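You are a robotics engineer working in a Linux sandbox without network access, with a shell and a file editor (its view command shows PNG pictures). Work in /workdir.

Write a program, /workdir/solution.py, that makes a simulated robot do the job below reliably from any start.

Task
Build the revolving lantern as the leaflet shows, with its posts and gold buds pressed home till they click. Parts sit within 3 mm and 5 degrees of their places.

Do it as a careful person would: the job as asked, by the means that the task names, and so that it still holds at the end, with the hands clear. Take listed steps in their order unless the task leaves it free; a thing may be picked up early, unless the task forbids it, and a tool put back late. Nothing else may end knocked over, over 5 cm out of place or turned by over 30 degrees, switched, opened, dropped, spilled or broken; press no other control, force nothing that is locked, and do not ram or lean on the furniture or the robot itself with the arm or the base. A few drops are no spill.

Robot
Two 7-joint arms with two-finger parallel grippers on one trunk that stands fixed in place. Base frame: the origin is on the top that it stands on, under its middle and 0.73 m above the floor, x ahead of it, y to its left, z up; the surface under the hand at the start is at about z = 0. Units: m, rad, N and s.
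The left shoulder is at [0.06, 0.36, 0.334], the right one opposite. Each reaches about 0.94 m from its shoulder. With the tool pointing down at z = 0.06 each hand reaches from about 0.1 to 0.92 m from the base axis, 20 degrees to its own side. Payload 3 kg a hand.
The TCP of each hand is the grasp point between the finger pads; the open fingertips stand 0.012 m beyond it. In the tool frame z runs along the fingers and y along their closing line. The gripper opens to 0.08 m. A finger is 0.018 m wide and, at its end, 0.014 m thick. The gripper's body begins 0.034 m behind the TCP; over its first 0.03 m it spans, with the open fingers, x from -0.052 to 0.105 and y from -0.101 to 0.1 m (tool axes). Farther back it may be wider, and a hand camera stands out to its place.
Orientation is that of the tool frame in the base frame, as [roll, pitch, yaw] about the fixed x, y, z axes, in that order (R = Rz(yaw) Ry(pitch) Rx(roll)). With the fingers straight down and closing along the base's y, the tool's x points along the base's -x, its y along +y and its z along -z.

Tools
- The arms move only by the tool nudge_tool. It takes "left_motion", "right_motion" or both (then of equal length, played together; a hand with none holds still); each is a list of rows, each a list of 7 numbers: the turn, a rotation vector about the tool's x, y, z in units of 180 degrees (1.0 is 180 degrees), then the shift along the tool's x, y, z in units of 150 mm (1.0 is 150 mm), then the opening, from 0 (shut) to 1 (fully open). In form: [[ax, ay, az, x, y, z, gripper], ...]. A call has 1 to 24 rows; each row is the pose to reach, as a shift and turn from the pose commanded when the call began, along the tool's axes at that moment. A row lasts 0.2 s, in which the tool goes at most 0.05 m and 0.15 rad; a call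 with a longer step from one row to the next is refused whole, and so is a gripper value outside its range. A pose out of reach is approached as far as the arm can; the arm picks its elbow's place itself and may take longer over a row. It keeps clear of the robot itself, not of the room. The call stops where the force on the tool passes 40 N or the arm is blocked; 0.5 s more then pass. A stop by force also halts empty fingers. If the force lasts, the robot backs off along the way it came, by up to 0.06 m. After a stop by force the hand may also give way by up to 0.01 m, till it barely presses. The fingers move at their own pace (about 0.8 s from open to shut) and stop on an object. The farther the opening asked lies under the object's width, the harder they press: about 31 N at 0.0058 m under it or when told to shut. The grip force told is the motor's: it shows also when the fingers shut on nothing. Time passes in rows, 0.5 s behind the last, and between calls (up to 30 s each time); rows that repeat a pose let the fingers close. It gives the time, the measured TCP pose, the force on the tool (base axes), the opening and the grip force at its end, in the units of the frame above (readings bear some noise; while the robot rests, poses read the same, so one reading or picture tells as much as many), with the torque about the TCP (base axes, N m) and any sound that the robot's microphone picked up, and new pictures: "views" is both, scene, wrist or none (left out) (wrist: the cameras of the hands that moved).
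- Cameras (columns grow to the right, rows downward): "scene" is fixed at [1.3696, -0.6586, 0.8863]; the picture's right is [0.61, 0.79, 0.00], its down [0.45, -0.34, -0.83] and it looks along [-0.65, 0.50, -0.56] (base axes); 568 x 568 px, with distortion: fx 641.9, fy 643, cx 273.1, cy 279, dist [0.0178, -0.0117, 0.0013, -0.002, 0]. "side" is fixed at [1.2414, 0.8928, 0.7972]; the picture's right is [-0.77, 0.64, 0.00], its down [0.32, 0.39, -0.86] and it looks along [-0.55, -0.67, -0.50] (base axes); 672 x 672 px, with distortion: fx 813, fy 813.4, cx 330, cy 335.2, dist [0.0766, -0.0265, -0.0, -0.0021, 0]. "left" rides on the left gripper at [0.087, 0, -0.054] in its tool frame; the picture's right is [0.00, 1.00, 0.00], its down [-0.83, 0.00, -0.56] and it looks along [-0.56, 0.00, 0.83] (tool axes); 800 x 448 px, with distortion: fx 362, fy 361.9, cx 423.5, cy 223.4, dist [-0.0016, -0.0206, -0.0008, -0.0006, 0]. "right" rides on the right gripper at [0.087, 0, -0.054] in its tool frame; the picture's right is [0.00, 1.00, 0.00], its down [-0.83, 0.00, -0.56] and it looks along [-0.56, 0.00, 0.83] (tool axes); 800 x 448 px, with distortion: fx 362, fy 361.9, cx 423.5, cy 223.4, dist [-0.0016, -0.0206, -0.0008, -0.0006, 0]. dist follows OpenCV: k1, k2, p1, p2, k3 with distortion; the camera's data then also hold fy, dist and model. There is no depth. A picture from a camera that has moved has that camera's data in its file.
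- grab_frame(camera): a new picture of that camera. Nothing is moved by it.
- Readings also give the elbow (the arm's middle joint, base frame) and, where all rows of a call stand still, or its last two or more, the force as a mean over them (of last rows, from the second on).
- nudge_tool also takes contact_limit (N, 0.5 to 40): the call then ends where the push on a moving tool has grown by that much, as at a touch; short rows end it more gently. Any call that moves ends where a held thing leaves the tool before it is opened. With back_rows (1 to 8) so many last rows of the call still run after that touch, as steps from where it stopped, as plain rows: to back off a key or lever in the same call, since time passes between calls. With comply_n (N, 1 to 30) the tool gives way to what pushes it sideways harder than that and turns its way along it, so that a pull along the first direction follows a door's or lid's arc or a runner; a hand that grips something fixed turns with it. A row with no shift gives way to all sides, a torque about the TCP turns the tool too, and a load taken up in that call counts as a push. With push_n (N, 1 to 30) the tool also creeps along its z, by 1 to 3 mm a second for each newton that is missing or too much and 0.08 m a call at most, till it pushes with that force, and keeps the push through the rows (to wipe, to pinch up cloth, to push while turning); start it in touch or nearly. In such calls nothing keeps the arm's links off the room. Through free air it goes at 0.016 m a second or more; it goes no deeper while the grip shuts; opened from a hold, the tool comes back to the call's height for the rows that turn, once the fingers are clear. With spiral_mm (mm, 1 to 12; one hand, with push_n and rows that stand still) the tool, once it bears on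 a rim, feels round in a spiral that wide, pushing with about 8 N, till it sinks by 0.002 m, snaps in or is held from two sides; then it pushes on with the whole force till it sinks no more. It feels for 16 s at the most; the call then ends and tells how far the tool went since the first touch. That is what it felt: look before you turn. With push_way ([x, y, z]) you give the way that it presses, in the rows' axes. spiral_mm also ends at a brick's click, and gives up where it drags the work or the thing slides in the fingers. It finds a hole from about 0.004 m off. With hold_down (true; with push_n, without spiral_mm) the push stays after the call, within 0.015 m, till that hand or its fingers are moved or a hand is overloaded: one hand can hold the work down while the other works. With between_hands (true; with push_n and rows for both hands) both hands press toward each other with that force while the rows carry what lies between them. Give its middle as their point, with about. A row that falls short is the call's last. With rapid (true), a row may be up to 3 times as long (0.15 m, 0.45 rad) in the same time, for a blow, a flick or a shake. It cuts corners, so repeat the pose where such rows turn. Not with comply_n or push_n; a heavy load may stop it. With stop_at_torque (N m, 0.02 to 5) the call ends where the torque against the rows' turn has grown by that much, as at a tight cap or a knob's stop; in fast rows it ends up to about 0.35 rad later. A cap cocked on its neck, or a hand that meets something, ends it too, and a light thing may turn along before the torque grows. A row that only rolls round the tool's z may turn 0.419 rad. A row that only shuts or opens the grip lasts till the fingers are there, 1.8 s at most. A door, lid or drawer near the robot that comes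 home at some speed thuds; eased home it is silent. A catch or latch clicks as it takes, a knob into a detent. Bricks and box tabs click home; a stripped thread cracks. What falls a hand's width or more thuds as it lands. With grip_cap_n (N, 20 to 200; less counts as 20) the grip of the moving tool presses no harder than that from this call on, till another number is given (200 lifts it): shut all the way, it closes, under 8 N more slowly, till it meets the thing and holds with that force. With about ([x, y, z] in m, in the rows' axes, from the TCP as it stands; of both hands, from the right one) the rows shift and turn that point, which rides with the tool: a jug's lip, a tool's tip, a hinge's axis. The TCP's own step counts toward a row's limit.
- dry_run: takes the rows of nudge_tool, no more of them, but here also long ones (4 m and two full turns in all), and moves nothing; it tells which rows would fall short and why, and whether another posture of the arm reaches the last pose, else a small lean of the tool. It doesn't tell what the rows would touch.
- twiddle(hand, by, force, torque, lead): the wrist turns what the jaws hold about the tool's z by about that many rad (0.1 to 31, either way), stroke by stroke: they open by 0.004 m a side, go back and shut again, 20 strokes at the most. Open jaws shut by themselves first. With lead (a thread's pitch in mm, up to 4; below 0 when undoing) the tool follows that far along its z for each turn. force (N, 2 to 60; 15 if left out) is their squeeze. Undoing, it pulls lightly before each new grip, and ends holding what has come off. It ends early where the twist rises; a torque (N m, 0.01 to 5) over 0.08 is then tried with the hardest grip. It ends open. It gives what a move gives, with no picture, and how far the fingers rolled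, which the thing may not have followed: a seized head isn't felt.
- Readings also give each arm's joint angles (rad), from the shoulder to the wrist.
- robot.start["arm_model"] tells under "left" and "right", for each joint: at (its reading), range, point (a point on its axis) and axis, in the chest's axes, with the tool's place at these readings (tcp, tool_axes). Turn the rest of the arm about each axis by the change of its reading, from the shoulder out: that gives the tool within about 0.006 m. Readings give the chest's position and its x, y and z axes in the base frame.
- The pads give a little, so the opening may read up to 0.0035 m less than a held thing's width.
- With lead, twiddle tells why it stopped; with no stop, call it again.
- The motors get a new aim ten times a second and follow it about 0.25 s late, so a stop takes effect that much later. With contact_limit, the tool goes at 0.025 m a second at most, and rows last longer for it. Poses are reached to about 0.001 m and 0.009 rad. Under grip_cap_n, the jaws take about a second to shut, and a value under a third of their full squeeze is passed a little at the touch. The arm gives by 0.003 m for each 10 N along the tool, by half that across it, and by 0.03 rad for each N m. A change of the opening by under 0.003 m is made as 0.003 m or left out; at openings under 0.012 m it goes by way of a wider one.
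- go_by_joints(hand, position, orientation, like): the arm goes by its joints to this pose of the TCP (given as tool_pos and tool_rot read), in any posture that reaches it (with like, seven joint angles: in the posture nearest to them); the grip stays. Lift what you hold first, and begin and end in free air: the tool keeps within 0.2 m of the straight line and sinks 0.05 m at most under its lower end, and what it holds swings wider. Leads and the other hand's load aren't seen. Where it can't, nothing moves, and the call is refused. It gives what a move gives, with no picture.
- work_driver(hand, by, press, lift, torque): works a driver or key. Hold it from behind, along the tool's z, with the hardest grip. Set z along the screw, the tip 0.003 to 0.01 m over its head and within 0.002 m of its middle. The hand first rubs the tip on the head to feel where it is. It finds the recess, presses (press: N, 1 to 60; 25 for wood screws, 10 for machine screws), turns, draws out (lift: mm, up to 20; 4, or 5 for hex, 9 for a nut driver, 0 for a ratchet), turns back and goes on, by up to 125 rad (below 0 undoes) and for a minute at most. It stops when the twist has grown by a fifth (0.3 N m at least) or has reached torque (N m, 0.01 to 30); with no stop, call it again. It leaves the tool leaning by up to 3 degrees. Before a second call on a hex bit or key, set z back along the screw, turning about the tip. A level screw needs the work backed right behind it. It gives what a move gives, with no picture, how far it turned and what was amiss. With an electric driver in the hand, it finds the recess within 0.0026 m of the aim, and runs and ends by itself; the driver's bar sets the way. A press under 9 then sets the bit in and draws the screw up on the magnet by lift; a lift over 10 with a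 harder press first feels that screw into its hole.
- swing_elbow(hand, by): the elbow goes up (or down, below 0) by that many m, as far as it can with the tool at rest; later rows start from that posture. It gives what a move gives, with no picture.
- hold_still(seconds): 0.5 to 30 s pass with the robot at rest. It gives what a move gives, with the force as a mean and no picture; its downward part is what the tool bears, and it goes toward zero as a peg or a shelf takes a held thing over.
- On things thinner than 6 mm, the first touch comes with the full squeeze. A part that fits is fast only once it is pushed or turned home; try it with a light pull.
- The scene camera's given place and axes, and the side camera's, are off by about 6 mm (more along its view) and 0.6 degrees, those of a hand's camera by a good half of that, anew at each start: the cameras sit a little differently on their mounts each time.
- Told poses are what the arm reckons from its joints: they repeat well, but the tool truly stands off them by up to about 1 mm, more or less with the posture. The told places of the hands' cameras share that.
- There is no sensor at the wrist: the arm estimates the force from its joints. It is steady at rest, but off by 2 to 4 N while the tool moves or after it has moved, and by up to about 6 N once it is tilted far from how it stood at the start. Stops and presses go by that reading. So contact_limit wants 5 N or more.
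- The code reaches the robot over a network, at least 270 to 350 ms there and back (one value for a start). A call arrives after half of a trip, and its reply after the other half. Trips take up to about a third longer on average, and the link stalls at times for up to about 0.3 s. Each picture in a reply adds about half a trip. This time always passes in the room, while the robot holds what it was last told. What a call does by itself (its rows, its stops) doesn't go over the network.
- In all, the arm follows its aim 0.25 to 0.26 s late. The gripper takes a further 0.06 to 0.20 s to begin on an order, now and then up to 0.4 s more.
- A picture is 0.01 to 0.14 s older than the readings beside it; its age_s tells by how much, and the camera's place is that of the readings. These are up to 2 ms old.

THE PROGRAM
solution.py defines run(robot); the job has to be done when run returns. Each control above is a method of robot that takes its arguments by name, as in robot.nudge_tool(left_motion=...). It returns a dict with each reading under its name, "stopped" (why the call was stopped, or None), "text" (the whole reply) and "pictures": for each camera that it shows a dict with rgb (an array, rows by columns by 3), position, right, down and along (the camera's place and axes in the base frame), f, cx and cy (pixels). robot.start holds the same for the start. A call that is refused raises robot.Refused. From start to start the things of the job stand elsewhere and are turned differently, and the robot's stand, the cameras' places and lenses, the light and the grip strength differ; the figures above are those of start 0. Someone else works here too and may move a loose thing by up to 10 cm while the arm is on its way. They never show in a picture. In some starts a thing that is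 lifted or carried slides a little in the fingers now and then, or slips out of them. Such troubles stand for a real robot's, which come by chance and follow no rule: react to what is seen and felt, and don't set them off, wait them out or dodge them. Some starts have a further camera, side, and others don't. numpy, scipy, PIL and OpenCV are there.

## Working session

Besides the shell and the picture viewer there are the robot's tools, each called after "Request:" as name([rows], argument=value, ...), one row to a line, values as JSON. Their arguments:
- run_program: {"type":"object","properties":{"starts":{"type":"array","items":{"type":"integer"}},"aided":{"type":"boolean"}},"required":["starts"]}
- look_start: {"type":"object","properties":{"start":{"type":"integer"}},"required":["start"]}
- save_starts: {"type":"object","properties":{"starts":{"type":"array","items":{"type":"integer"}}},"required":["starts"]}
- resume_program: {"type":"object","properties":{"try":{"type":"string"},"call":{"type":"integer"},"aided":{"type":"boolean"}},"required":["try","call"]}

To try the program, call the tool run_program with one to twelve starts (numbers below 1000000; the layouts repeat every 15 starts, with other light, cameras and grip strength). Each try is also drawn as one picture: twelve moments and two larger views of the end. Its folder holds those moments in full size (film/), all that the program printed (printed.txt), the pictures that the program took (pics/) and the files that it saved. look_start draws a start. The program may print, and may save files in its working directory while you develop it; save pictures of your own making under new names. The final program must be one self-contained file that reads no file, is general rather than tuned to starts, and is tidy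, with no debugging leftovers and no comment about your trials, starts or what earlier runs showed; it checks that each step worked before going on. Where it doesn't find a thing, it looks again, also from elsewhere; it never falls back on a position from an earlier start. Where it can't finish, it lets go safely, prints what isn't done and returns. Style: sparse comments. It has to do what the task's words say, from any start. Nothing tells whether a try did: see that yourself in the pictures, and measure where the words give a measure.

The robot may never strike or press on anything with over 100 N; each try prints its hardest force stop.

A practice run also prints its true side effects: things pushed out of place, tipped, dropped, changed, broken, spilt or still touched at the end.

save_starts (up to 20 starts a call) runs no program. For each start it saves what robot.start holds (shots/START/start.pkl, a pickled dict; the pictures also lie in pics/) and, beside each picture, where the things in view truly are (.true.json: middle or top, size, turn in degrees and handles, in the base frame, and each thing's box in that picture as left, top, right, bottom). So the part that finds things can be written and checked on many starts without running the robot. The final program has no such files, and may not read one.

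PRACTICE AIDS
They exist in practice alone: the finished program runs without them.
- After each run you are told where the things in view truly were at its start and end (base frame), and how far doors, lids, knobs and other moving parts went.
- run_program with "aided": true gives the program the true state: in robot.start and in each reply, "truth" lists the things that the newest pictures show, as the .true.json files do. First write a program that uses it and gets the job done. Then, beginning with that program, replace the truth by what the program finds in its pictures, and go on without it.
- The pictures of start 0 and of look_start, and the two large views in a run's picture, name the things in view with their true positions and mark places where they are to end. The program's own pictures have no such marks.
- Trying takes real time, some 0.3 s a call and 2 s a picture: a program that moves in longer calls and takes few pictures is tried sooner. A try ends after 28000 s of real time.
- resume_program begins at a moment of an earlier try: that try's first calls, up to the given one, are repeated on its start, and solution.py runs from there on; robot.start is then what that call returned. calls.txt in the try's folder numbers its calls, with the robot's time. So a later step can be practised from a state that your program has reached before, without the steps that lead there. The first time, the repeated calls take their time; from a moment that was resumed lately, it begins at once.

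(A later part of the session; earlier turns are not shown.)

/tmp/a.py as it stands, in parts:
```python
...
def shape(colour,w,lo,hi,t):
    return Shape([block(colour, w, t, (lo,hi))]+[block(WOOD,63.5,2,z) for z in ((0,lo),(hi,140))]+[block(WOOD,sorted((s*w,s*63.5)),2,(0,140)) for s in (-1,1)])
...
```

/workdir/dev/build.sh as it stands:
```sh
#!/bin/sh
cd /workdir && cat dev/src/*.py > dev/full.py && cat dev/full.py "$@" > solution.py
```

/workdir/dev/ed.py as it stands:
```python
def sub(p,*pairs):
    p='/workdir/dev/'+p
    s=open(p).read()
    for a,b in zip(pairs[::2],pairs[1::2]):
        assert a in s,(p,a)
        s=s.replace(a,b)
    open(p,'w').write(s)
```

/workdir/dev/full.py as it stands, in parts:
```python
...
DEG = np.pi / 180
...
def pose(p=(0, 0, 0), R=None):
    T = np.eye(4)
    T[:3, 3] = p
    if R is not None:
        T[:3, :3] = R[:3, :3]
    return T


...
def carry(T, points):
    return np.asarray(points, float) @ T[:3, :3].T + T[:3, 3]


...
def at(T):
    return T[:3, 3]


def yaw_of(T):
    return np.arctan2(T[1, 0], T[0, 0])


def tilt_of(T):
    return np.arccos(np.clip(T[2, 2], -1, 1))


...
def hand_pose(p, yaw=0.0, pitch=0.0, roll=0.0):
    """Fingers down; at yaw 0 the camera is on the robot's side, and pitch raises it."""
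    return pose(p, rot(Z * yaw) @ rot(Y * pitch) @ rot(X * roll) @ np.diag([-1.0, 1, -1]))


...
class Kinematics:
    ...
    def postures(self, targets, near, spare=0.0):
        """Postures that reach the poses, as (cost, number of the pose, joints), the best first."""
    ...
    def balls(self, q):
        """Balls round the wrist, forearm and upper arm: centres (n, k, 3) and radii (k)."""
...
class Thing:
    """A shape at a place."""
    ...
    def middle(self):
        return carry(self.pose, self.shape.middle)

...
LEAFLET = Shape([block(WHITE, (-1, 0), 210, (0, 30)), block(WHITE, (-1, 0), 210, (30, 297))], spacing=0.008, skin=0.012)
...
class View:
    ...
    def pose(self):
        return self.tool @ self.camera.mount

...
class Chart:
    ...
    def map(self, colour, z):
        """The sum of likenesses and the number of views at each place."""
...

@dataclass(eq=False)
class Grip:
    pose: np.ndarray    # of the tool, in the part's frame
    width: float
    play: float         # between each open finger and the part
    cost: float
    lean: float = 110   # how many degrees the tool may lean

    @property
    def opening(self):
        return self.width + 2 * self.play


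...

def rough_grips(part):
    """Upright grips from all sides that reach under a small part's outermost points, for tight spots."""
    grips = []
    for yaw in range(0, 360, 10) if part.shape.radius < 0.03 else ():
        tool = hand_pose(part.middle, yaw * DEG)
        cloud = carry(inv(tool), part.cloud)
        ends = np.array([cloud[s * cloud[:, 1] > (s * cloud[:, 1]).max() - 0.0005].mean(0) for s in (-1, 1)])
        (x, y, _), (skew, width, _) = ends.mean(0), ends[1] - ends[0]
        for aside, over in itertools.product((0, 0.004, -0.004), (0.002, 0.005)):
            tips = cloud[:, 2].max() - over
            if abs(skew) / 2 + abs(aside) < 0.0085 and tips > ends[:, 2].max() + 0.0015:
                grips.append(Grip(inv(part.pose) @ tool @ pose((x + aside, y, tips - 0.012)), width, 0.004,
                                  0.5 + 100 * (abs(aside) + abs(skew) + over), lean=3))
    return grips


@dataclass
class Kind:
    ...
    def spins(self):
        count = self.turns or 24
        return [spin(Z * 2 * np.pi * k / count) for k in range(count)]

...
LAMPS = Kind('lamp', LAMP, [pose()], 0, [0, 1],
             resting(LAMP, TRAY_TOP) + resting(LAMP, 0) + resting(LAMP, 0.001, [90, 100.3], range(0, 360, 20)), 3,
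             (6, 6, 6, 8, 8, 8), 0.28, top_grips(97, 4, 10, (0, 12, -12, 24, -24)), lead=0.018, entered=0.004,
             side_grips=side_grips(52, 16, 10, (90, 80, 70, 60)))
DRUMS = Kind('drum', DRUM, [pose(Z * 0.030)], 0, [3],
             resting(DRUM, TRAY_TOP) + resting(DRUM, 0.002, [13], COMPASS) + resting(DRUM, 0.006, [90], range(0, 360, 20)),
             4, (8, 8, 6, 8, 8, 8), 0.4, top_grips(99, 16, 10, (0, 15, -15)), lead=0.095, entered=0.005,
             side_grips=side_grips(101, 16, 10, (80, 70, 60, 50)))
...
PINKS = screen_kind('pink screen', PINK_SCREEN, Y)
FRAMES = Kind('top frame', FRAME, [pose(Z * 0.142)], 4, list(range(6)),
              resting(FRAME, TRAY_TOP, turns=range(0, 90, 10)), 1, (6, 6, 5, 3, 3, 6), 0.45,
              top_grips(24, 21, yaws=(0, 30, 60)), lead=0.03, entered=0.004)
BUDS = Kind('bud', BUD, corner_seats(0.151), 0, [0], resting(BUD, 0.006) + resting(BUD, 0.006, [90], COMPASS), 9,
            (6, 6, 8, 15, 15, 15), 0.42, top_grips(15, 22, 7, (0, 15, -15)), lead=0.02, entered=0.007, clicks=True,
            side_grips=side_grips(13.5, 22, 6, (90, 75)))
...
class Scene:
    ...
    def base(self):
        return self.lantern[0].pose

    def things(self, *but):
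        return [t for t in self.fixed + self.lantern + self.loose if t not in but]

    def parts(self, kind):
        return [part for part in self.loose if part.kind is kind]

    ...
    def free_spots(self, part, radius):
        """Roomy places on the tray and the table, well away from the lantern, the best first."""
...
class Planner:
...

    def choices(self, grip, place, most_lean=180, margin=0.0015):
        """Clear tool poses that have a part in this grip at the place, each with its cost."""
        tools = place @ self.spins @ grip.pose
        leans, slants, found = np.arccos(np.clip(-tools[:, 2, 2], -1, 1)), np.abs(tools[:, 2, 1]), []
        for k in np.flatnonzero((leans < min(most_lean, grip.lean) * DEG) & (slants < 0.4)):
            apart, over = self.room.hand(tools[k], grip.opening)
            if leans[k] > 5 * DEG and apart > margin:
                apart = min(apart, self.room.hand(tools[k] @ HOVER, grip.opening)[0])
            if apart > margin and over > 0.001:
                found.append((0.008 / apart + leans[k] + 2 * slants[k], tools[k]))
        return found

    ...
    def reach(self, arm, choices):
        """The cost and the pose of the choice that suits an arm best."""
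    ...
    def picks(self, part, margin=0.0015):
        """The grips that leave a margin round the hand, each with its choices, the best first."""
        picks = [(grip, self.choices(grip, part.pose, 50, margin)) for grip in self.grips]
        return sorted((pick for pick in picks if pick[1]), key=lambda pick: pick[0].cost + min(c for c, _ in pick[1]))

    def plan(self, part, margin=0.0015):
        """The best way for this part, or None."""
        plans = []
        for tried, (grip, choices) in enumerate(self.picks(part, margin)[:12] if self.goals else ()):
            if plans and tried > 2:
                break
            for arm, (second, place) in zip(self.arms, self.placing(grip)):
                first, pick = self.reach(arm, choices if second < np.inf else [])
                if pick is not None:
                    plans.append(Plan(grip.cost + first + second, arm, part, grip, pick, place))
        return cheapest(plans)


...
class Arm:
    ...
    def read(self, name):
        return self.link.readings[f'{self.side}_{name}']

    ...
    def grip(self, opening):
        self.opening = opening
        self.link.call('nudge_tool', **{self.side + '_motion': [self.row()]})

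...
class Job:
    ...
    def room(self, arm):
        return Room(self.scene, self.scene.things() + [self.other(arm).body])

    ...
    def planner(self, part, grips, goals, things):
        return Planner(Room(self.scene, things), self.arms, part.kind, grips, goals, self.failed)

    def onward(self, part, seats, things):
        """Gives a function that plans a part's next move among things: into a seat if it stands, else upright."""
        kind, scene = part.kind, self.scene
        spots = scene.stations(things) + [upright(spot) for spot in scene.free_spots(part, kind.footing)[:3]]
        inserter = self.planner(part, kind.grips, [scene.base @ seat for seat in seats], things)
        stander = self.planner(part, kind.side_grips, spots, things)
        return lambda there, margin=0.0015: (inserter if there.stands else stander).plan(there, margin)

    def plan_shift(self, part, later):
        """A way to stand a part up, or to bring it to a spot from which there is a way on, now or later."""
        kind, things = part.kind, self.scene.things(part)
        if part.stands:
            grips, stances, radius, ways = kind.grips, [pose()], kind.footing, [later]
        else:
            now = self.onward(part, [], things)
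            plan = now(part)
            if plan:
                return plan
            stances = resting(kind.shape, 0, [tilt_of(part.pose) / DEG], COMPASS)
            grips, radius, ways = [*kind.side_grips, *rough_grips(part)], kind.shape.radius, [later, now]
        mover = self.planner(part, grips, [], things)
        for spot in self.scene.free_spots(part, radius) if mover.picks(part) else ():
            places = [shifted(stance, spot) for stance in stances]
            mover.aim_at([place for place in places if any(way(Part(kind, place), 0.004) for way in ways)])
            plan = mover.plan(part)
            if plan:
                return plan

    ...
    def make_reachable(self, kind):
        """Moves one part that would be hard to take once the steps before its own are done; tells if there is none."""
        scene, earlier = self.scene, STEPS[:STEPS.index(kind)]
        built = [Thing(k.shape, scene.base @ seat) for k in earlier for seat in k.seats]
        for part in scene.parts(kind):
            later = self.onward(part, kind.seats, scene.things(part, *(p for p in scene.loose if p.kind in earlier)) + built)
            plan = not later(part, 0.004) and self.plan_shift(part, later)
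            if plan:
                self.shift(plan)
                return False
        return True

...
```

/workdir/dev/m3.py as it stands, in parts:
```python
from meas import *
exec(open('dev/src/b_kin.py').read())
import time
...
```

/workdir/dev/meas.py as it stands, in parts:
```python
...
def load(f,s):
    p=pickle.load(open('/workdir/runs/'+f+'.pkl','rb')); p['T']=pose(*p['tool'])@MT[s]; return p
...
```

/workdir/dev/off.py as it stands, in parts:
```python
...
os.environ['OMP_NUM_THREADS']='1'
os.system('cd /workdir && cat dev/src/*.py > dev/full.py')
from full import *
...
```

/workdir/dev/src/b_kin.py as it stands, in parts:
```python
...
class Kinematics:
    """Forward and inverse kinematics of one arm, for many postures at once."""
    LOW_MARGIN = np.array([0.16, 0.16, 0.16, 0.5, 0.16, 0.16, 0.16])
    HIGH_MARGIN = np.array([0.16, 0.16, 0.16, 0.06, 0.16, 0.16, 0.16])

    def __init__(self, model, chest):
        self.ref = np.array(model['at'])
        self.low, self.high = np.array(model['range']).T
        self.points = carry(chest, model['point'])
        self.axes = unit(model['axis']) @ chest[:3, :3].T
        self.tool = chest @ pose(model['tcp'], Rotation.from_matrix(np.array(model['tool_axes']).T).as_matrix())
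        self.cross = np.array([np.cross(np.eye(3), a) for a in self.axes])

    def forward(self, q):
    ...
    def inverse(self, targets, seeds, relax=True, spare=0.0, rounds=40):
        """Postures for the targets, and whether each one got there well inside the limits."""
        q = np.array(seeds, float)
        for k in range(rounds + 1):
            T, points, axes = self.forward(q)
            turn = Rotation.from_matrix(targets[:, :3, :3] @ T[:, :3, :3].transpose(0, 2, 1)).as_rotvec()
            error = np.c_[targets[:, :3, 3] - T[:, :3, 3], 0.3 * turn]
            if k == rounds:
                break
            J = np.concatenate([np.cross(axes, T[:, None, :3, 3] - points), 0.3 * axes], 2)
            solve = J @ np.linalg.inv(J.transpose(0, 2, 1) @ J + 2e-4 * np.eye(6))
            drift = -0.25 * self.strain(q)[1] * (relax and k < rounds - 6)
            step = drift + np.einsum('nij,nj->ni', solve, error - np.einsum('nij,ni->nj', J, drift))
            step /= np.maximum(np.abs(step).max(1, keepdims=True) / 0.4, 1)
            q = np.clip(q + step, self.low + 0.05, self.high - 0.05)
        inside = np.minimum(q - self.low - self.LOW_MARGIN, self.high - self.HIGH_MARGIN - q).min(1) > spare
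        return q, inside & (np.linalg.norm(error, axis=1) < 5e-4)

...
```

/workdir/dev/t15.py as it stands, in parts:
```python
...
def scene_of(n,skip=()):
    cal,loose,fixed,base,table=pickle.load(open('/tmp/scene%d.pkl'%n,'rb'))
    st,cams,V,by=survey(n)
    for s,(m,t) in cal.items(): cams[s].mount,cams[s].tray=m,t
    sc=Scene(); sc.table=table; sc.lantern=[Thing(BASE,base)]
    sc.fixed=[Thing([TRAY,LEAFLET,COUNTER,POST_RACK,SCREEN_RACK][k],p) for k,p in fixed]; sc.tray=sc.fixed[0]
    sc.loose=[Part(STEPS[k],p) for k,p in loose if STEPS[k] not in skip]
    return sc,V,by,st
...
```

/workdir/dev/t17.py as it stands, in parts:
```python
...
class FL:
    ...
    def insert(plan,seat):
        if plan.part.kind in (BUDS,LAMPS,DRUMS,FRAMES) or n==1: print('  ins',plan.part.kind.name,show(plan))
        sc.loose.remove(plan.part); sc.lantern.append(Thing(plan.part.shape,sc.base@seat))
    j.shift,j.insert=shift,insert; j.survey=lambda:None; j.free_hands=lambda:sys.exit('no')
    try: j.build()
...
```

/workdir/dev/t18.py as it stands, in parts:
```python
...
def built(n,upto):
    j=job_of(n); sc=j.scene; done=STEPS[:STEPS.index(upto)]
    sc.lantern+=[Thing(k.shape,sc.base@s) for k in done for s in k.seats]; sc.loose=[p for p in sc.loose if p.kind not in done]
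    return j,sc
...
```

```bash
cd /workdir/dev && cat > t22.py <<'EOF'
from t18 import *
def why2(P,part):
    for g in P.grips:
        a=P.choices(g,part.pose,50); b=[c for goal in P.goals for c in P.choices(g,goal,110)]
        for arm in P.arms:
            for nm,ch in (('pick',a),('place',b)):
                o=arm.model.postures([t for _,t in ch],arm.joints) if ch else []
                for c,n,q in o[:4]:
                    m=arm.model; sp=np.minimum(q-m.low-m.LOW_MARGIN,m.high-m.HIGH_MARGIN-q)
                    ce,ra=m.balls(q); d=cKDTree(P.room.points).query(ce[0])[0]-ra
                    print('  ',arm.side,nm,n,'cost %.1f'%c,q,'spare %.2f j%d'%(sp.min(),sp.argmin()+1),'clear %.0f ball %d'%(P.room.arm(m,q)*1e3,d.argmin()))
if __name__=='__main__':
  for n in map(int,sys.argv[1:]):
    j,sc=built(n,PINKS); print(n,[ (np.round(at(t.pose)*1e3),round(yaw_of(t.pose)/DEG)) for t in sc.fixed if t.shape is LEAFLET])
    p=sc.parts(PINKS)[0]
    for s in PINKS.seats: print(p.middle*1e3,at(s)); why2(j.planner(p,PINKS.grips,[sc.base@s],sc.things(p)),p)
EOF
python3 t22.py 7 2; python3 -c "
import pickle;st=pickle.load(open('/workdir/shots/0/start.pkl','rb'));print(st['arm_model']['right'])"
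```

```text
7 [(array([262.,  -0.,   4.]), 0)]
[ 409.99 -361.92   85.75] [-0.   -0.07 -0.  ]
   left pick 0 cost 1.4 [ 1.12  1.07 -0.02  0.87  0.04  1.17  1.1 ] spare 0.26 j4 clear 44 ball 10
   left pick 1 cost 1.5 [ 1.1   1.07  0.03  0.87 -0.01  1.17 -2.02] spare 0.26 j4 clear 44 ball 10
   left place 0 cost 0.9 [ 0.87  0.43 -0.02  1.91  0.01  0.8   0.84] spare 1.07 j4 clear 284 ball 0
   left place 1 cost 1.0 [ 0.82  0.43  0.04  1.91 -0.02  0.8  -2.28] spare 1.07 j4 clear 284 ball 0
   right pick 0 cost 1.1 [ 0.01 -0.21 -0.01  2.88 -0.09  0.48  0.08] spare 0.10 j4 clear 260 ball 4
   right pick 1 cost 1.3 [ 0.09 -0.21 -0.09  2.88 -0.13  0.48 -3.03] spare 0.10 j4 clear 260 ball 4
   right place 0 cost 0.5 [ 0.54  0.07 -0.    2.45  0.    0.62  0.54] spare 0.53 j4 clear 284 ball 0
   right place 1 cost 0.7 [ 0.53  0.07  0.01  2.45 -0.    0.62 -2.6 ] spare 0.53 j4 clear 284 ball 0
[ 409.99 -361.92   85.75] [0.   0.07 0.  ]
   left pick 0 cost 1.4 [ 1.12  1.07 -0.02  0.87  0.04  1.17  1.1 ] spare 0.26 j4 clear 44 ball 10
   left pick 1 cost 1.5 [ 1.1   1.07  0.03  0.87 -0.01  1.17 -2.02] spare 0.26 j4 clear 44 ball 10
   left place 0 cost 0.6 [ 0.69  0.19 -0.01  2.27  0.    0.67  0.68] spare 0.70 j4 clear 284 ball 0
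   left place 1 cost 0.8 [ 0.66  0.19  0.02  2.27 -0.01  0.67 -2.46] spare 0.70 j4 clear 284 ball 0
   right pick 0 cost 1.1 [ 0.01 -0.21 -0.01  2.88 -0.09  0.48  0.08] spare 0.10 j4 clear 260 ball 4
   right pick 1 cost 1.3 [ 0.09 -0.21 -0.09  2.88 -0.13  0.48 -3.03] spare 0.10 j4 clear 260 ball 4
   right place 0 cost 0.7 [ 0.76  0.27 -0.01  2.16  0.01  0.71  0.74] spare 0.82 j4 clear 284 ball 0
   right place 1 cost 0.8 [ 0.72  0.27  0.03  2.16 -0.01  0.71 -2.39] spare 0.82 j4 clear 284 ball 0
2 [(array([270.,  21.,   4.]), 5)]
[ 409.84 -362.3    85.95] [-0.   -0.07 -0.  ]
   left pick 0 cost 1.4 [ 1.12  1.07 -0.02  0.86  0.04  1.17  1.1 ] spare 0.26 j4 clear 34 ball 10
   left pick 1 cost 1.5 [ 1.1   1.07  0.03  0.87 -0.01  1.17 -2.02] spare 0.26 j4 clear 34 ball 10
   left place 0 cost 0.9 [ 0.87  0.43 -0.02  1.9   0.01  0.8   0.84] spare 1.07 j4 clear 284 ball 10
   left place 1 cost 1.0 [ 0.81  0.43  0.04  1.9  -0.02  0.8  -2.28] spare 1.07 j4 clear 284 ball 0
   right pick 0 cost 1.1 [ 0.01 -0.21 -0.01  2.88 -0.09  0.47  0.08] spare 0.10 j4 clear 260 ball 4
   right pick 1 cost 1.3 [ 0.09 -0.21 -0.09  2.88 -0.13  0.48 -3.03] spare 0.10 j4 clear 260 ball 4
   right place 0 cost 0.5 [ 0.54  0.07 -0.    2.45  0.    0.62  0.54] spare 0.53 j4 clear 284 ball 0
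   right place 1 cost 0.7 [ 0.53  0.07  0.01  2.45 -0.    0.62 -2.6 ] spare 0.53 j4 clear 284 ball 0
[ 409.84 -362.3    85.95] [0.   0.07 0.  ]
   left pick 0 cost 1.4 [ 1.12  1.07 -0.02  0.86  0.04  1.17  1.1 ] spare 0.26 j4 clear 34 ball 10
   left pick 1 cost 1.5 [ 1.1   1.07  0.03  0.87 -0.01  1.17 -2.02] spare 0.26 j4 clear 34 ball 10
   left place 0 cost 0.6 [ 0.69  0.2  -0.01  2.27  0.    0.67  0.68] spare 0.71 j4 clear 284 ball 0
   left place 1 cost 0.8 [ 0.66  0.2   0.02  2.27 -0.01  0.67 -2.45] spare 0.71 j4 clear 284 ball 0
   right pick 0 cost 1.1 [ 0.01 -0.21 -0.01  2.88 -0.09  0.47  0.08] spare 0.10 j4 clear 260 ball 4
   right pick 1 cost 1.3 [ 0.09 -0.21 -0.09  2.88 -0.13  0.48 -3.03] spare 0.10 j4 clear 260 ball 4
   right place 0 cost 0.7 [ 0.76  0.27 -0.01  2.16  0.01  0.71  0.74] spare 0.82 j4 clear 284 ball 0
   right place 1 cost 0.8 [ 0.72  0.27  0.03  2.16 -0.01  0.71 -2.39] spare 0.82 j4 clear 284 ball 0
{'at': [-0.09303, -0.11833, 0.00908, 2.22931, 0.00122, 1.03062, -0.085], 'range': [[-2.86234, 2.86234], [-1.72788, 1.72788], [-2.86234, 2.86234], [0.10472, 3.03687], [-2.86234, 2.86234], [-0.57596, 3.12414], [-3.64774, 2.07694]], 'point': [[0.06, -0.36, 0.0], [0.06, -0.36, 0.0], [0.0229, -0.3565, 0.3138], [0.1045, -0.3634, 0.3236], [0.4749, -0.3947, 0.1968], [0.4749, -0.3947, 0.1968], [0.5626, -0.4022, 0.0899]], 'axis': [[0.0, 0.0, 1.0], [0.0928, 0.9957, 0.0], [-0.1176, 0.011, 0.993], [0.0839, 0.9965, -0.0011], [0.8546, -0.0725, -0.5143], [0.0845, 0.9964, 0.0], [0.0001, -0.0001, -1.0]], 'slides': [False, False, False, False, False, False, False], 'tcp': [0.5626, -0.4022, -0.0101], 'tool_axes': [[-1.0, -0.0003, -0.0001], [-0.0003, 1.0, -0.0001], [0.0001, -0.0001, -1.0]]}
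```

```bash
cd /workdir/dev && python3 - <<'EOF'
from ed import sub
sub('src/b_kin.py',"inside = np.minimum(q - self.low - self.LOW_MARGIN, self.high - self.HIGH_MARGIN - q).min(1) > spare",
"inside = (np.minimum(q - self.low - self.LOW_MARGIN, self.high - self.HIGH_MARGIN - q) > spare * self.SPARED).all(1)",
"0.06, 0.16, 0.16, 0.16])\n","0.06, 0.16, 0.16, 0.16])\n    SPARED = np.array([1, 1, 1, 0.2, 1, 1, 1])\n")
sub('t17.py',"j.free_hands=lambda:sys.exit('no')","j.free_hands=lambda:sys.exit(str([(p.kind.name,np.round(p.middle*1e3).tolist(),np.round(p.pose[:3,2],2).tolist()) for p in sc.loose]))",
"plan.part.kind in (BUDS,LAMPS,DRUMS,FRAMES) or n==1","plan.part.kind in (BUDS,LAMPS)")
EOF
(timeout 560 python3 t17.py 1 2 4 5 > /tmp/a.txt 2>&1 & timeout 560 python3 t17.py 6 7 8 14 > /tmp/b.txt 2>&1; wait); cat /tmp/a.txt /tmp/b.txt
python3 - <<'EOF'
import sys; sys.path.insert(0,'/workdir/dev')
from t17 import *
for n in range(15):
    sc,V,by,st=scene_of(n)
    print(n,by,' '.join('%s%s%s'%(p.kind.name[0],np.round(p.middle[:2]*1e3-[475,by*1e3]).astype(int).tolist(),('@%d/%d'%(np.arctan2(p.pose[1,2],p.pose[0,2])/DEG,tilt_of(p.pose)/DEG) if tilt_of(p.pose)>.1 else '')) for p in sc.loose if not p.kind.rack), [(np.round(at(t.pose)[:2]*1e3-[475,by*1e3]).astype(int).tolist(),round(yaw_of(t.pose)/DEG)) for t in sc.fixed if t.shape is LEAFLET])
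EOF
```

```text
== layout 1
  shift bud l 3.9 pick([597 108] y-180 l0) place(y14 l0 z26) [601. 410.  23.]
  ins lamp r 2.8 pick([613 -76] y0 l0) place(y90 l0 z137)
  ins bud l 6.2 pick([573 302] y117 l0) place(y90 l90 z204)
  ins bud l 6.1 pick([530 453] y50 l0) place(y75 l90 z204)
  ins bud l 8.4 pick([601 395] y90 l15) place(y-90 l75 z206)
Trying again: no bud is within reach.
FAIL [('bud', [334.0, 272.0, 23.0], [-0.45, -0.89, 0.0])]
  t 9.0
== layout 2
  shift bud l 4.1 pick([353 -34] y-160 l0) place(y-27 l0 z26) [611. 225.  23.]
  shift bud l 4.1 pick([ 631 -112] y-103 l0) place(y0 l0 z27) [585. 315.  23.]
  ins lamp l 3.7 pick([ 374 -166] y-90 l0) place(y-90 l0 z137)
  ins bud l 6.0 pick([599 315] y-180 l0) place(y105 l90 z204)
  ins bud l 6.4 pick([601 216] y45 l0) place(y60 l90 z204)
  shift bud l 6.8 pick([459  79] y-85 l15) place(y90 l75 z205) [475.  21. 190.]
  ins bud r 5.1 pick([475  21] y90 l0) place(y90 l0 z206)
Trying again: no bud is within reach.
FAIL [('bud', [549.0, 87.0, 23.0], [-0.27, -0.96, 0.0])]
  t 49.4
== layout 4
  shift bud l 6.1 pick([651 -87] y0 l0) place(y2 l0 z26) [612. 324.  25.]
  shift lamp r 4.6 pick([ 505 -573] y-102 l10) place(y45 l10 z16) [ 561. -585.   22.]
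  shift lamp r 6.9 pick([ 598 -548] y-135 l20) place(y30 l80 z53) [ 600. -546.   -0.]
  ins lamp r 2.4 pick([ 600 -546] y0 l0) place(y90 l0 z136)
  ins bud l 6.0 pick([587 225] y86 l0) place(y105 l90 z204)
  ins bud l 6.4 pick([602 333] y-45 l8) place(y60 l90 z204)
  shift bud l 6.7 pick([421 143] y-147 l15) place(y90 l75 z204) [475.  20. 189.]
  ins bud r 5.0 pick([475  20] y90 l0) place(y90 l0 z205)
Trying again: no bud is within reach.
FAIL [('bud', [478.0, 67.0, 23.0], [0.31, -0.95, 0.0])]
  t 19.2
== layout 5
  shift bud l 3.3 pick([357  97] y-3 l0) place(y-90 l0 z27) [581. 341.  23.]
  ins lamp r 2.5 pick([ 551 -108] y75 l0) place(y90 l0 z137)
  ins bud l 5.7 pick([581 354] y-90 l0) place(y105 l90 z204)
  ins bud l 7.0 pick([589 466] y22 l0) place(y75 l90 z204)
  ins bud l 9.0 pick([670 320] y122 l8) place(y-90 l75 z205)
Trying again: no bud is within reach.
FAIL [('bud', [654.0, 196.0, 11.0], [-0.16, -0.99, 0.0])]
  t 29.7
Traceback (most recent call last):
  File "/workdir/dev/t17.py", line 2, in <module>
    from t15 import *
  File "/workdir/dev/t15.py", line 1, in <module>
    from off import *
  File "/workdir/dev/off.py", line 4, in <module>
    from full import *
SyntaxError: source code string cannot contain null bytes
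0 -0.045 t[42, 407] d[184, 59]@0/12 l[-37, -162] b[-2, 127]@0/90 b[35, 198]@-15/90 b[-50, 157]@16/90 b[177, 268]@119/90 [([-199, 73], 5)]
1 0.055 t[-55, 330] d[-21, 156] l[138, -131] b[54, 397]@-129/90 b[118, 54]@76/90 b[-141, 217]@-117/90 b[99, 246]@-63/90 [([-198, -45], -5)]
2 -0.045 t[-45, 293] d[156, 130] l[-101, -121] b[-16, 124]@95/90 b[74, 132]@-105/90 b[-126, 11]@92/90 b[156, -69]@-103/90 [([-205, 66], 5)]
3 0.055 t[-55, 331] d[-59, 164] l[-73, -525]@-92/90 b[121, 50]@-100/90 b[74, 168]@-153/90 b[128, 285]@161/90 b[116, 210]@-139/90 [([-190, 8], -3)]
4 -0.045 t[-54, 330] d[108, 156] l[30, -531]@-101/100 b[-54, 188]@33/90 b[3, 112]@-72/90 b[173, -39]@133/97 b[112, 269]@-93/90 [([-203, 22], 3)]
5 0.055 t[-55, 330] d[89, 161] l[76, -163] b[-120, 42]@176/90 b[179, 141]@-99/90 b[113, 411]@-157/90 b[196, 264]@-58/82 [([-201, -22], 1)]
6 0.105 t[-50, 361] d[-57, 207] l[93, 142] b[43, 133]@38/90 b[40, 200]@68/90 b[-140, 93]@-176/83 b[118, 186]@-50/90 [([-204, -94], -5)]
7 -0.045 t[-48, 362] d[-68, 149] l[139, -31] b[-9, 224]@-25/90 b[124, 95]@-101/90 b[124, 193]@178/90 b[213, 259]@-152/90 [([-213, 45], 0)]
8 -0.045 t[-39, 365] d[178, 247]@0/12 l[141, -161] b[24, 162]@-29/90 b[-29, 173]@-3/90 b[-134, 185]@64/90 b[182, 53]@-78/112 [([-198, 109], 4)]
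9 0.105 t[-55, 330] d[-36, 172] l[128, -287] b[115, -2]@-129/90 b[176, -173]@167/90 b[154, 362]@-89/90 b[145, 211]@162/90 [([-189, -72], 2)]
10 0.055 t[-13, 415] d[-75, 170] l[113, -164] b[-10, 256]@-61/90 b[25, 139]@157/90 b[29, 208]@88/90 b[199, 80]@113/108 [([-218, -8], 0)]
11 0.055 t[-55, 330] d[-92, 174] l[-120, -61] b[0, 209]@-90/90 b[176, 330]@162/90 b[129, -39]@139/90 b[146, 249]@87/90 [([-196, -14], 4)]
12 0.055 t[-18, 376] d[-37, 170] l[124, -130] b[137, 361]@63/90 b[130, 226]@131/90 b[136, -59]@-8/90 b[206, 102]@-98/90 [([-205, -15], 2)]
13 0.055 t[126, 341] d[-42, 160] l[124, -174] b[-181, 248]@-151/90 b[138, -104]@-91/90 b[-29, 297]@-125/90 b[145, 154]@113/84 [([-211, -28], -1)]
14 -0.045 t[-10, 356] d[-42, 154] l[136, -316] b[184, 75] b[177, 225]@-3/90 b[116, 323]@-67/90 b[150, 152]@40/90 [([-187, 23], 3)]
```

```bash
cd /workdir/dev && python3 - <<'EOF'
from ed import sub
sub('off.py',"os.system('cd /workdir && cat dev/src/*.py > dev/full.py')","os.system('cd /workdir && cat dev/src/*.py > /tmp/full%d.py && mv /tmp/full%d.py dev/full.py'%(os.getpid(),os.getpid()))")
s=open('src/f_kit.py').read()
a=s.index('def rough_grips'); b=s.index('@dataclass\nclass Kind')
s=s[:a]+'''def rough_grips(part):
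    """Grips from all sides that reach past a small part's outermost points, for tight spots."""
    grips = []
    for yaw, pitch in itertools.product(range(0, 360, 10), (0, 15, -15, 30, -30)) if part.shape.radius < 0.03 else ():
        tool = hand_pose(part.middle, yaw * DEG, pitch * DEG)
        cloud = carry(inv(tool), part.cloud)
        ends = np.array([cloud[s * cloud[:, 1] > (s * cloud[:, 1]).max() - 0.0005].mean(0) for s in (-1, 1)])
        (x, y, _), (skew, width, _) = ends.mean(0), ends[1] - ends[0]
        for aside, past in itertools.product((0, 0.003, -0.003, 0.0055, -0.0055), (0.008, 0.005, 0.0025)):
            if abs(skew) / 2 + abs(aside) < 0.0085:
                place = tool @ pose((x + aside, y, ends[:, 2].max() + past - 0.012))
                cost = 0.5 + abs(pitch) / 40 + 100 * (abs(aside) + abs(skew)) + 0.003 / past
                grips.append(Grip(inv(part.pose) @ place, width, 0.004, cost, rough=True))
    return grips


'''+s[b:]
open('src/f_kit.py','w').write(s)
sub('src/f_kit.py',"    lean: float = 110   # how many degrees the tool may lean\n","    rough: bool = False  # good only for the part as it lies\n",
"    pose: np.ndarray    # of","    pose: np.ndarray     # of","    play: float         # bet","    play: float          # bet")
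sub('src/g_scene.py',"most_lean=180","most_lean=110",
"tools = place @ self.spins @ grip.pose","tools = place @ self.spins[:1 if grip.rough else None] @ grip.pose",
"(leans < min(most_lean, grip.lean) * DEG)","(leans < most_lean * DEG)",
'''    def plan(self, part, margin=0.0015):
''','''    def narrow_down(self, part):
        """Keeps only the best few of the grips in which an arm can take this part."""
        usable = (grip for grip, choices in self.picks(part)[:100]
                  if any(self.reach(arm, choices)[0] < np.inf for arm in self.arms))
        self.grips = list(itertools.islice(usable, 8))

    def plan(self, part, margin=0.0015):
''')
sub('src/i_job.py',"        for spot in self.scene.free_spots(part, radius) if mover.picks(part) else ():","        mover.narrow_down(part)\n        for spot in self.scene.free_spots(part, radius) if mover.grips else ():",
'''        built = [Thing(k.shape, scene.base @ seat) for k in earlier for seat in k.seats]
''','''        built = [Thing(k.shape, scene.base @ seat) for k in earlier for seat in k.seats]
        built += [Thing(kind.shape, scene.base @ seat) for seat in kind.seats[:-1]]
''',"later = self.onward(part, kind.seats, scene","later = self.onward(part, kind.seats[-1:], scene")
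EOF
(timeout 570 python3 t17.py 1 2 4 5 > /tmp/a.txt 2>&1 & timeout 570 python3 t17.py 6 7 8 14 > /tmp/b.txt 2>&1; wait); cat /tmp/a.txt /tmp/b.txt
```

```text
== layout 1
  shift bud l 4.0 pick([597 108] y-180 l0) place(y14 l0 z26) [601. 410.  23.]
  shift bud l 11.8 pick([333 274] y-180 l15) place(y-153 l15 z33) [361. 270.  23.]
  ins lamp r 2.8 pick([613 -76] y0 l0) place(y90 l0 z137)
  ins bud l 6.2 pick([573 302] y117 l0) place(y90 l90 z204)
  ins bud l 6.1 pick([530 453] y50 l0) place(y75 l90 z204)
  ins bud l 8.4 pick([601 395] y90 l15) place(y-90 l75 z206)
  ins bud l 6.6 pick([361 257] y90 l0) place(y-105 l90 z204)
  t 17.0
== layout 2
  shift bud l 8.1 pick([538  89] y0 l15) place(y-29 l15 z30) [611. 225.  23.]
  shift bud l 3.8 pick([353 -34] y-160 l0) place(y18 l0 z27) [600. 330.  23.]
  shift bud r 4.7 pick([ 632 -112] y77 l15) place(y45 l0 z15) [ 551. -535.   11.]
  ins lamp l 3.7 pick([ 374 -166] y-90 l0) place(y-90 l0 z137)
  ins bud r 5.7 pick([ 541 -544] y45 l0) place(y105 l90 z204)
  ins bud l 6.4 pick([601 216] y45 l0) place(y60 l90 z204)
  shift bud l 6.8 pick([459  79] y-85 l15) place(y90 l75 z205) [475.  21. 190.]
  ins bud r 5.1 pick([475  21] y90 l0) place(y90 l0 z206)
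  ins bud l 6.9 pick([600 316] y90 l0) place(y-105 l90 z204)
  t 27.2
== layout 4
  shift bud l 6.4 pick([477  73] y-110 l15) place(y7 l15 z28) [591. 323.  23.]
  shift bud l 7.0 pick([650 -87] y-180 l0) place(y2 l0 z26) [471. 165.  25.]
  shift lamp r 4.6 pick([ 505 -573] y-102 l10) place(y45 l10 z16) [ 561. -585.   22.]
  shift lamp r 6.9 pick([ 598 -548] y-135 l20) place(y30 l80 z53) [ 600. -546.   -0.]
  ins lamp r 2.4 pick([ 600 -546] y0 l0) place(y90 l0 z136)
  ins bud l 6.0 pick([587 225] y86 l0) place(y105 l90 z204)
  ins bud l 6.2 pick([600 333] y-135 l0) place(y60 l90 z204)
  shift bud l 6.8 pick([421 143] y-147 l15) place(y90 l75 z204) [475.  20. 189.]
  ins bud r 5.0 pick([475  20] y90 l0) place(y90 l0 z205)
  ins bud l 7.1 pick([480 155] y135 l8) place(y-105 l90 z204)
  t 28.4
== layout 5
  shift bud l 3.3 pick([357  97] y-3 l0) place(y-90 l0 z27) [581. 341.  23.]
  shift bud l 6.5 pick([659 196] y170 l15) place(y-46 l15 z28) [450. 245.  23.]
  ins lamp r 2.5 pick([ 551 -108] y75 l0) place(y90 l0 z137)
  ins bud l 5.7 pick([581 354] y-90 l0) place(y105 l90 z204)
  ins bud l 5.4 pick([460 255] y-135 l0) place(y75 l90 z204)
  ins bud l 9.0 pick([670 320] y122 l8) place(y-90 l75 z205)
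  ins bud l 7.0 pick([589 466] y22 l0) place(y-105 l90 z204)
  t 16.7
== layout 6
  shift bud l 6.1 pick([519 236] y150 l15) place(y22 l15 z30) [601. 421.  23.]
  shift bud l 5.4 pick([345 199] y-170 l0) place(y52 l0 z27) [570. 475.  23.]
  ins lamp l 2.6 pick([568 247] y-105 l0) place(y-90 l0 z137)
  ins bud l 5.6 pick([514 304] y-111 l0) place(y105 l90 z204)
  ins bud l 5.6 pick([579 484] y-135 l6) place(y75 l90 z204)
  ins bud l 7.1 pick([601 407] y90 l0) place(y-90 l90 z204)
  ins bud l 6.5 pick([592 292] y130 l0) place(y-120 l90 z204)
  t 19.1
== layout 7
  shift bud l 4.0 pick([599  50] y-10 l0) place(y1 l0 z26) [600. 270.  23.]
  ins lamp r 2.9 pick([614 -76] y-15 l0) place(y90 l0 z137)
  ins bud l 5.8 pick([465 179] y154 l0) place(y105 l90 z204)
  ins bud l 5.7 pick([601 148] y-1 l0) place(y60 l90 z204)
  shift bud l 7.1 pick([689 215] y28 l0) place(y90 l90 z203) [475.  21. 190.]
  ins bud r 5.2 pick([475  21] y90 l0) place(y90 l0 z206)
  ins bud l 7.1 pick([600 257] y90 l0) place(y-105 l90 z204)
  t 18.1
== layout 8
  shift bud l 3.7 pick([497 118] y-30 l0) place(y-45 l0 z27) [590. 345.  23.]
  shift bud l 2.5 pick([444 128] y176 l0) place(y-45 l0 z27) [451. 144.  23.]
  shift bud l 4.4 pick([345 138] y-180 l0) place(y-154 l0 z27) [360. 159.  23.]
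  shift bud l 5.2 pick([659  10] y-180 l0) place(y-11 l0 z26) [540. 140.  28.]
  ins lamp r 2.4 pick([ 616 -206] y0 l0) place(y90 l0 z137)
  ins bud l 5.6 pick([441 153] y-45 l0) place(y105 l90 z204)
  ins bud l 6.5 pick([540 155] y-90 l23) place(y60 l90 z204)
  ins bud r 8.6 pick([360 175] y-90 l15) place(y-90 l75 z206)
  ins bud l 6.9 pick([599 335] y135 l0) place(y-120 l90 z204)
  t 27.6
== layout 14
  shift bud l 3.6 pick([659  30] y-180 l0) place(y-150 l0 z27) [541. 155.  12.]
  shift bud l 5.1 pick([650 180] y177 l0) place(y0 l0 z27) [616. 195.  23.]
  ins lamp r 2.3 pick([ 611 -361] y30 l0) place(y90 l0 z136)
  ins bud l 3.5 pick([541 155] y-90 l0) place(y-90 l0 z205)
  ins bud l 5.6 pick([602 195] y0 l0) place(y60 l90 z204)
  shift bud l 7.4 pick([590 279] y113 l0) place(y90 l90 z203) [475.  21. 189.]
  ins bud r 5.0 pick([475  21] y90 l0) place(y90 l0 z205)
  ins bud l 8.7 pick([625 107] y-140 l15) place(y-105 l75 z205)
  t 20.1
```

```bash
cd /workdir && dev/build.sh dev/dbg.py && python3 -m pyflakes dev/full.py; du -sh runs/016_start7 runs/016_start7/pics runs; df -h /workdir | tail -1
```

```text
178M	runs/016_start7
1.6G	runs
/dev/vda        252G  3.2G   78G   4% /
python3.13: No module named pyflakes
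```

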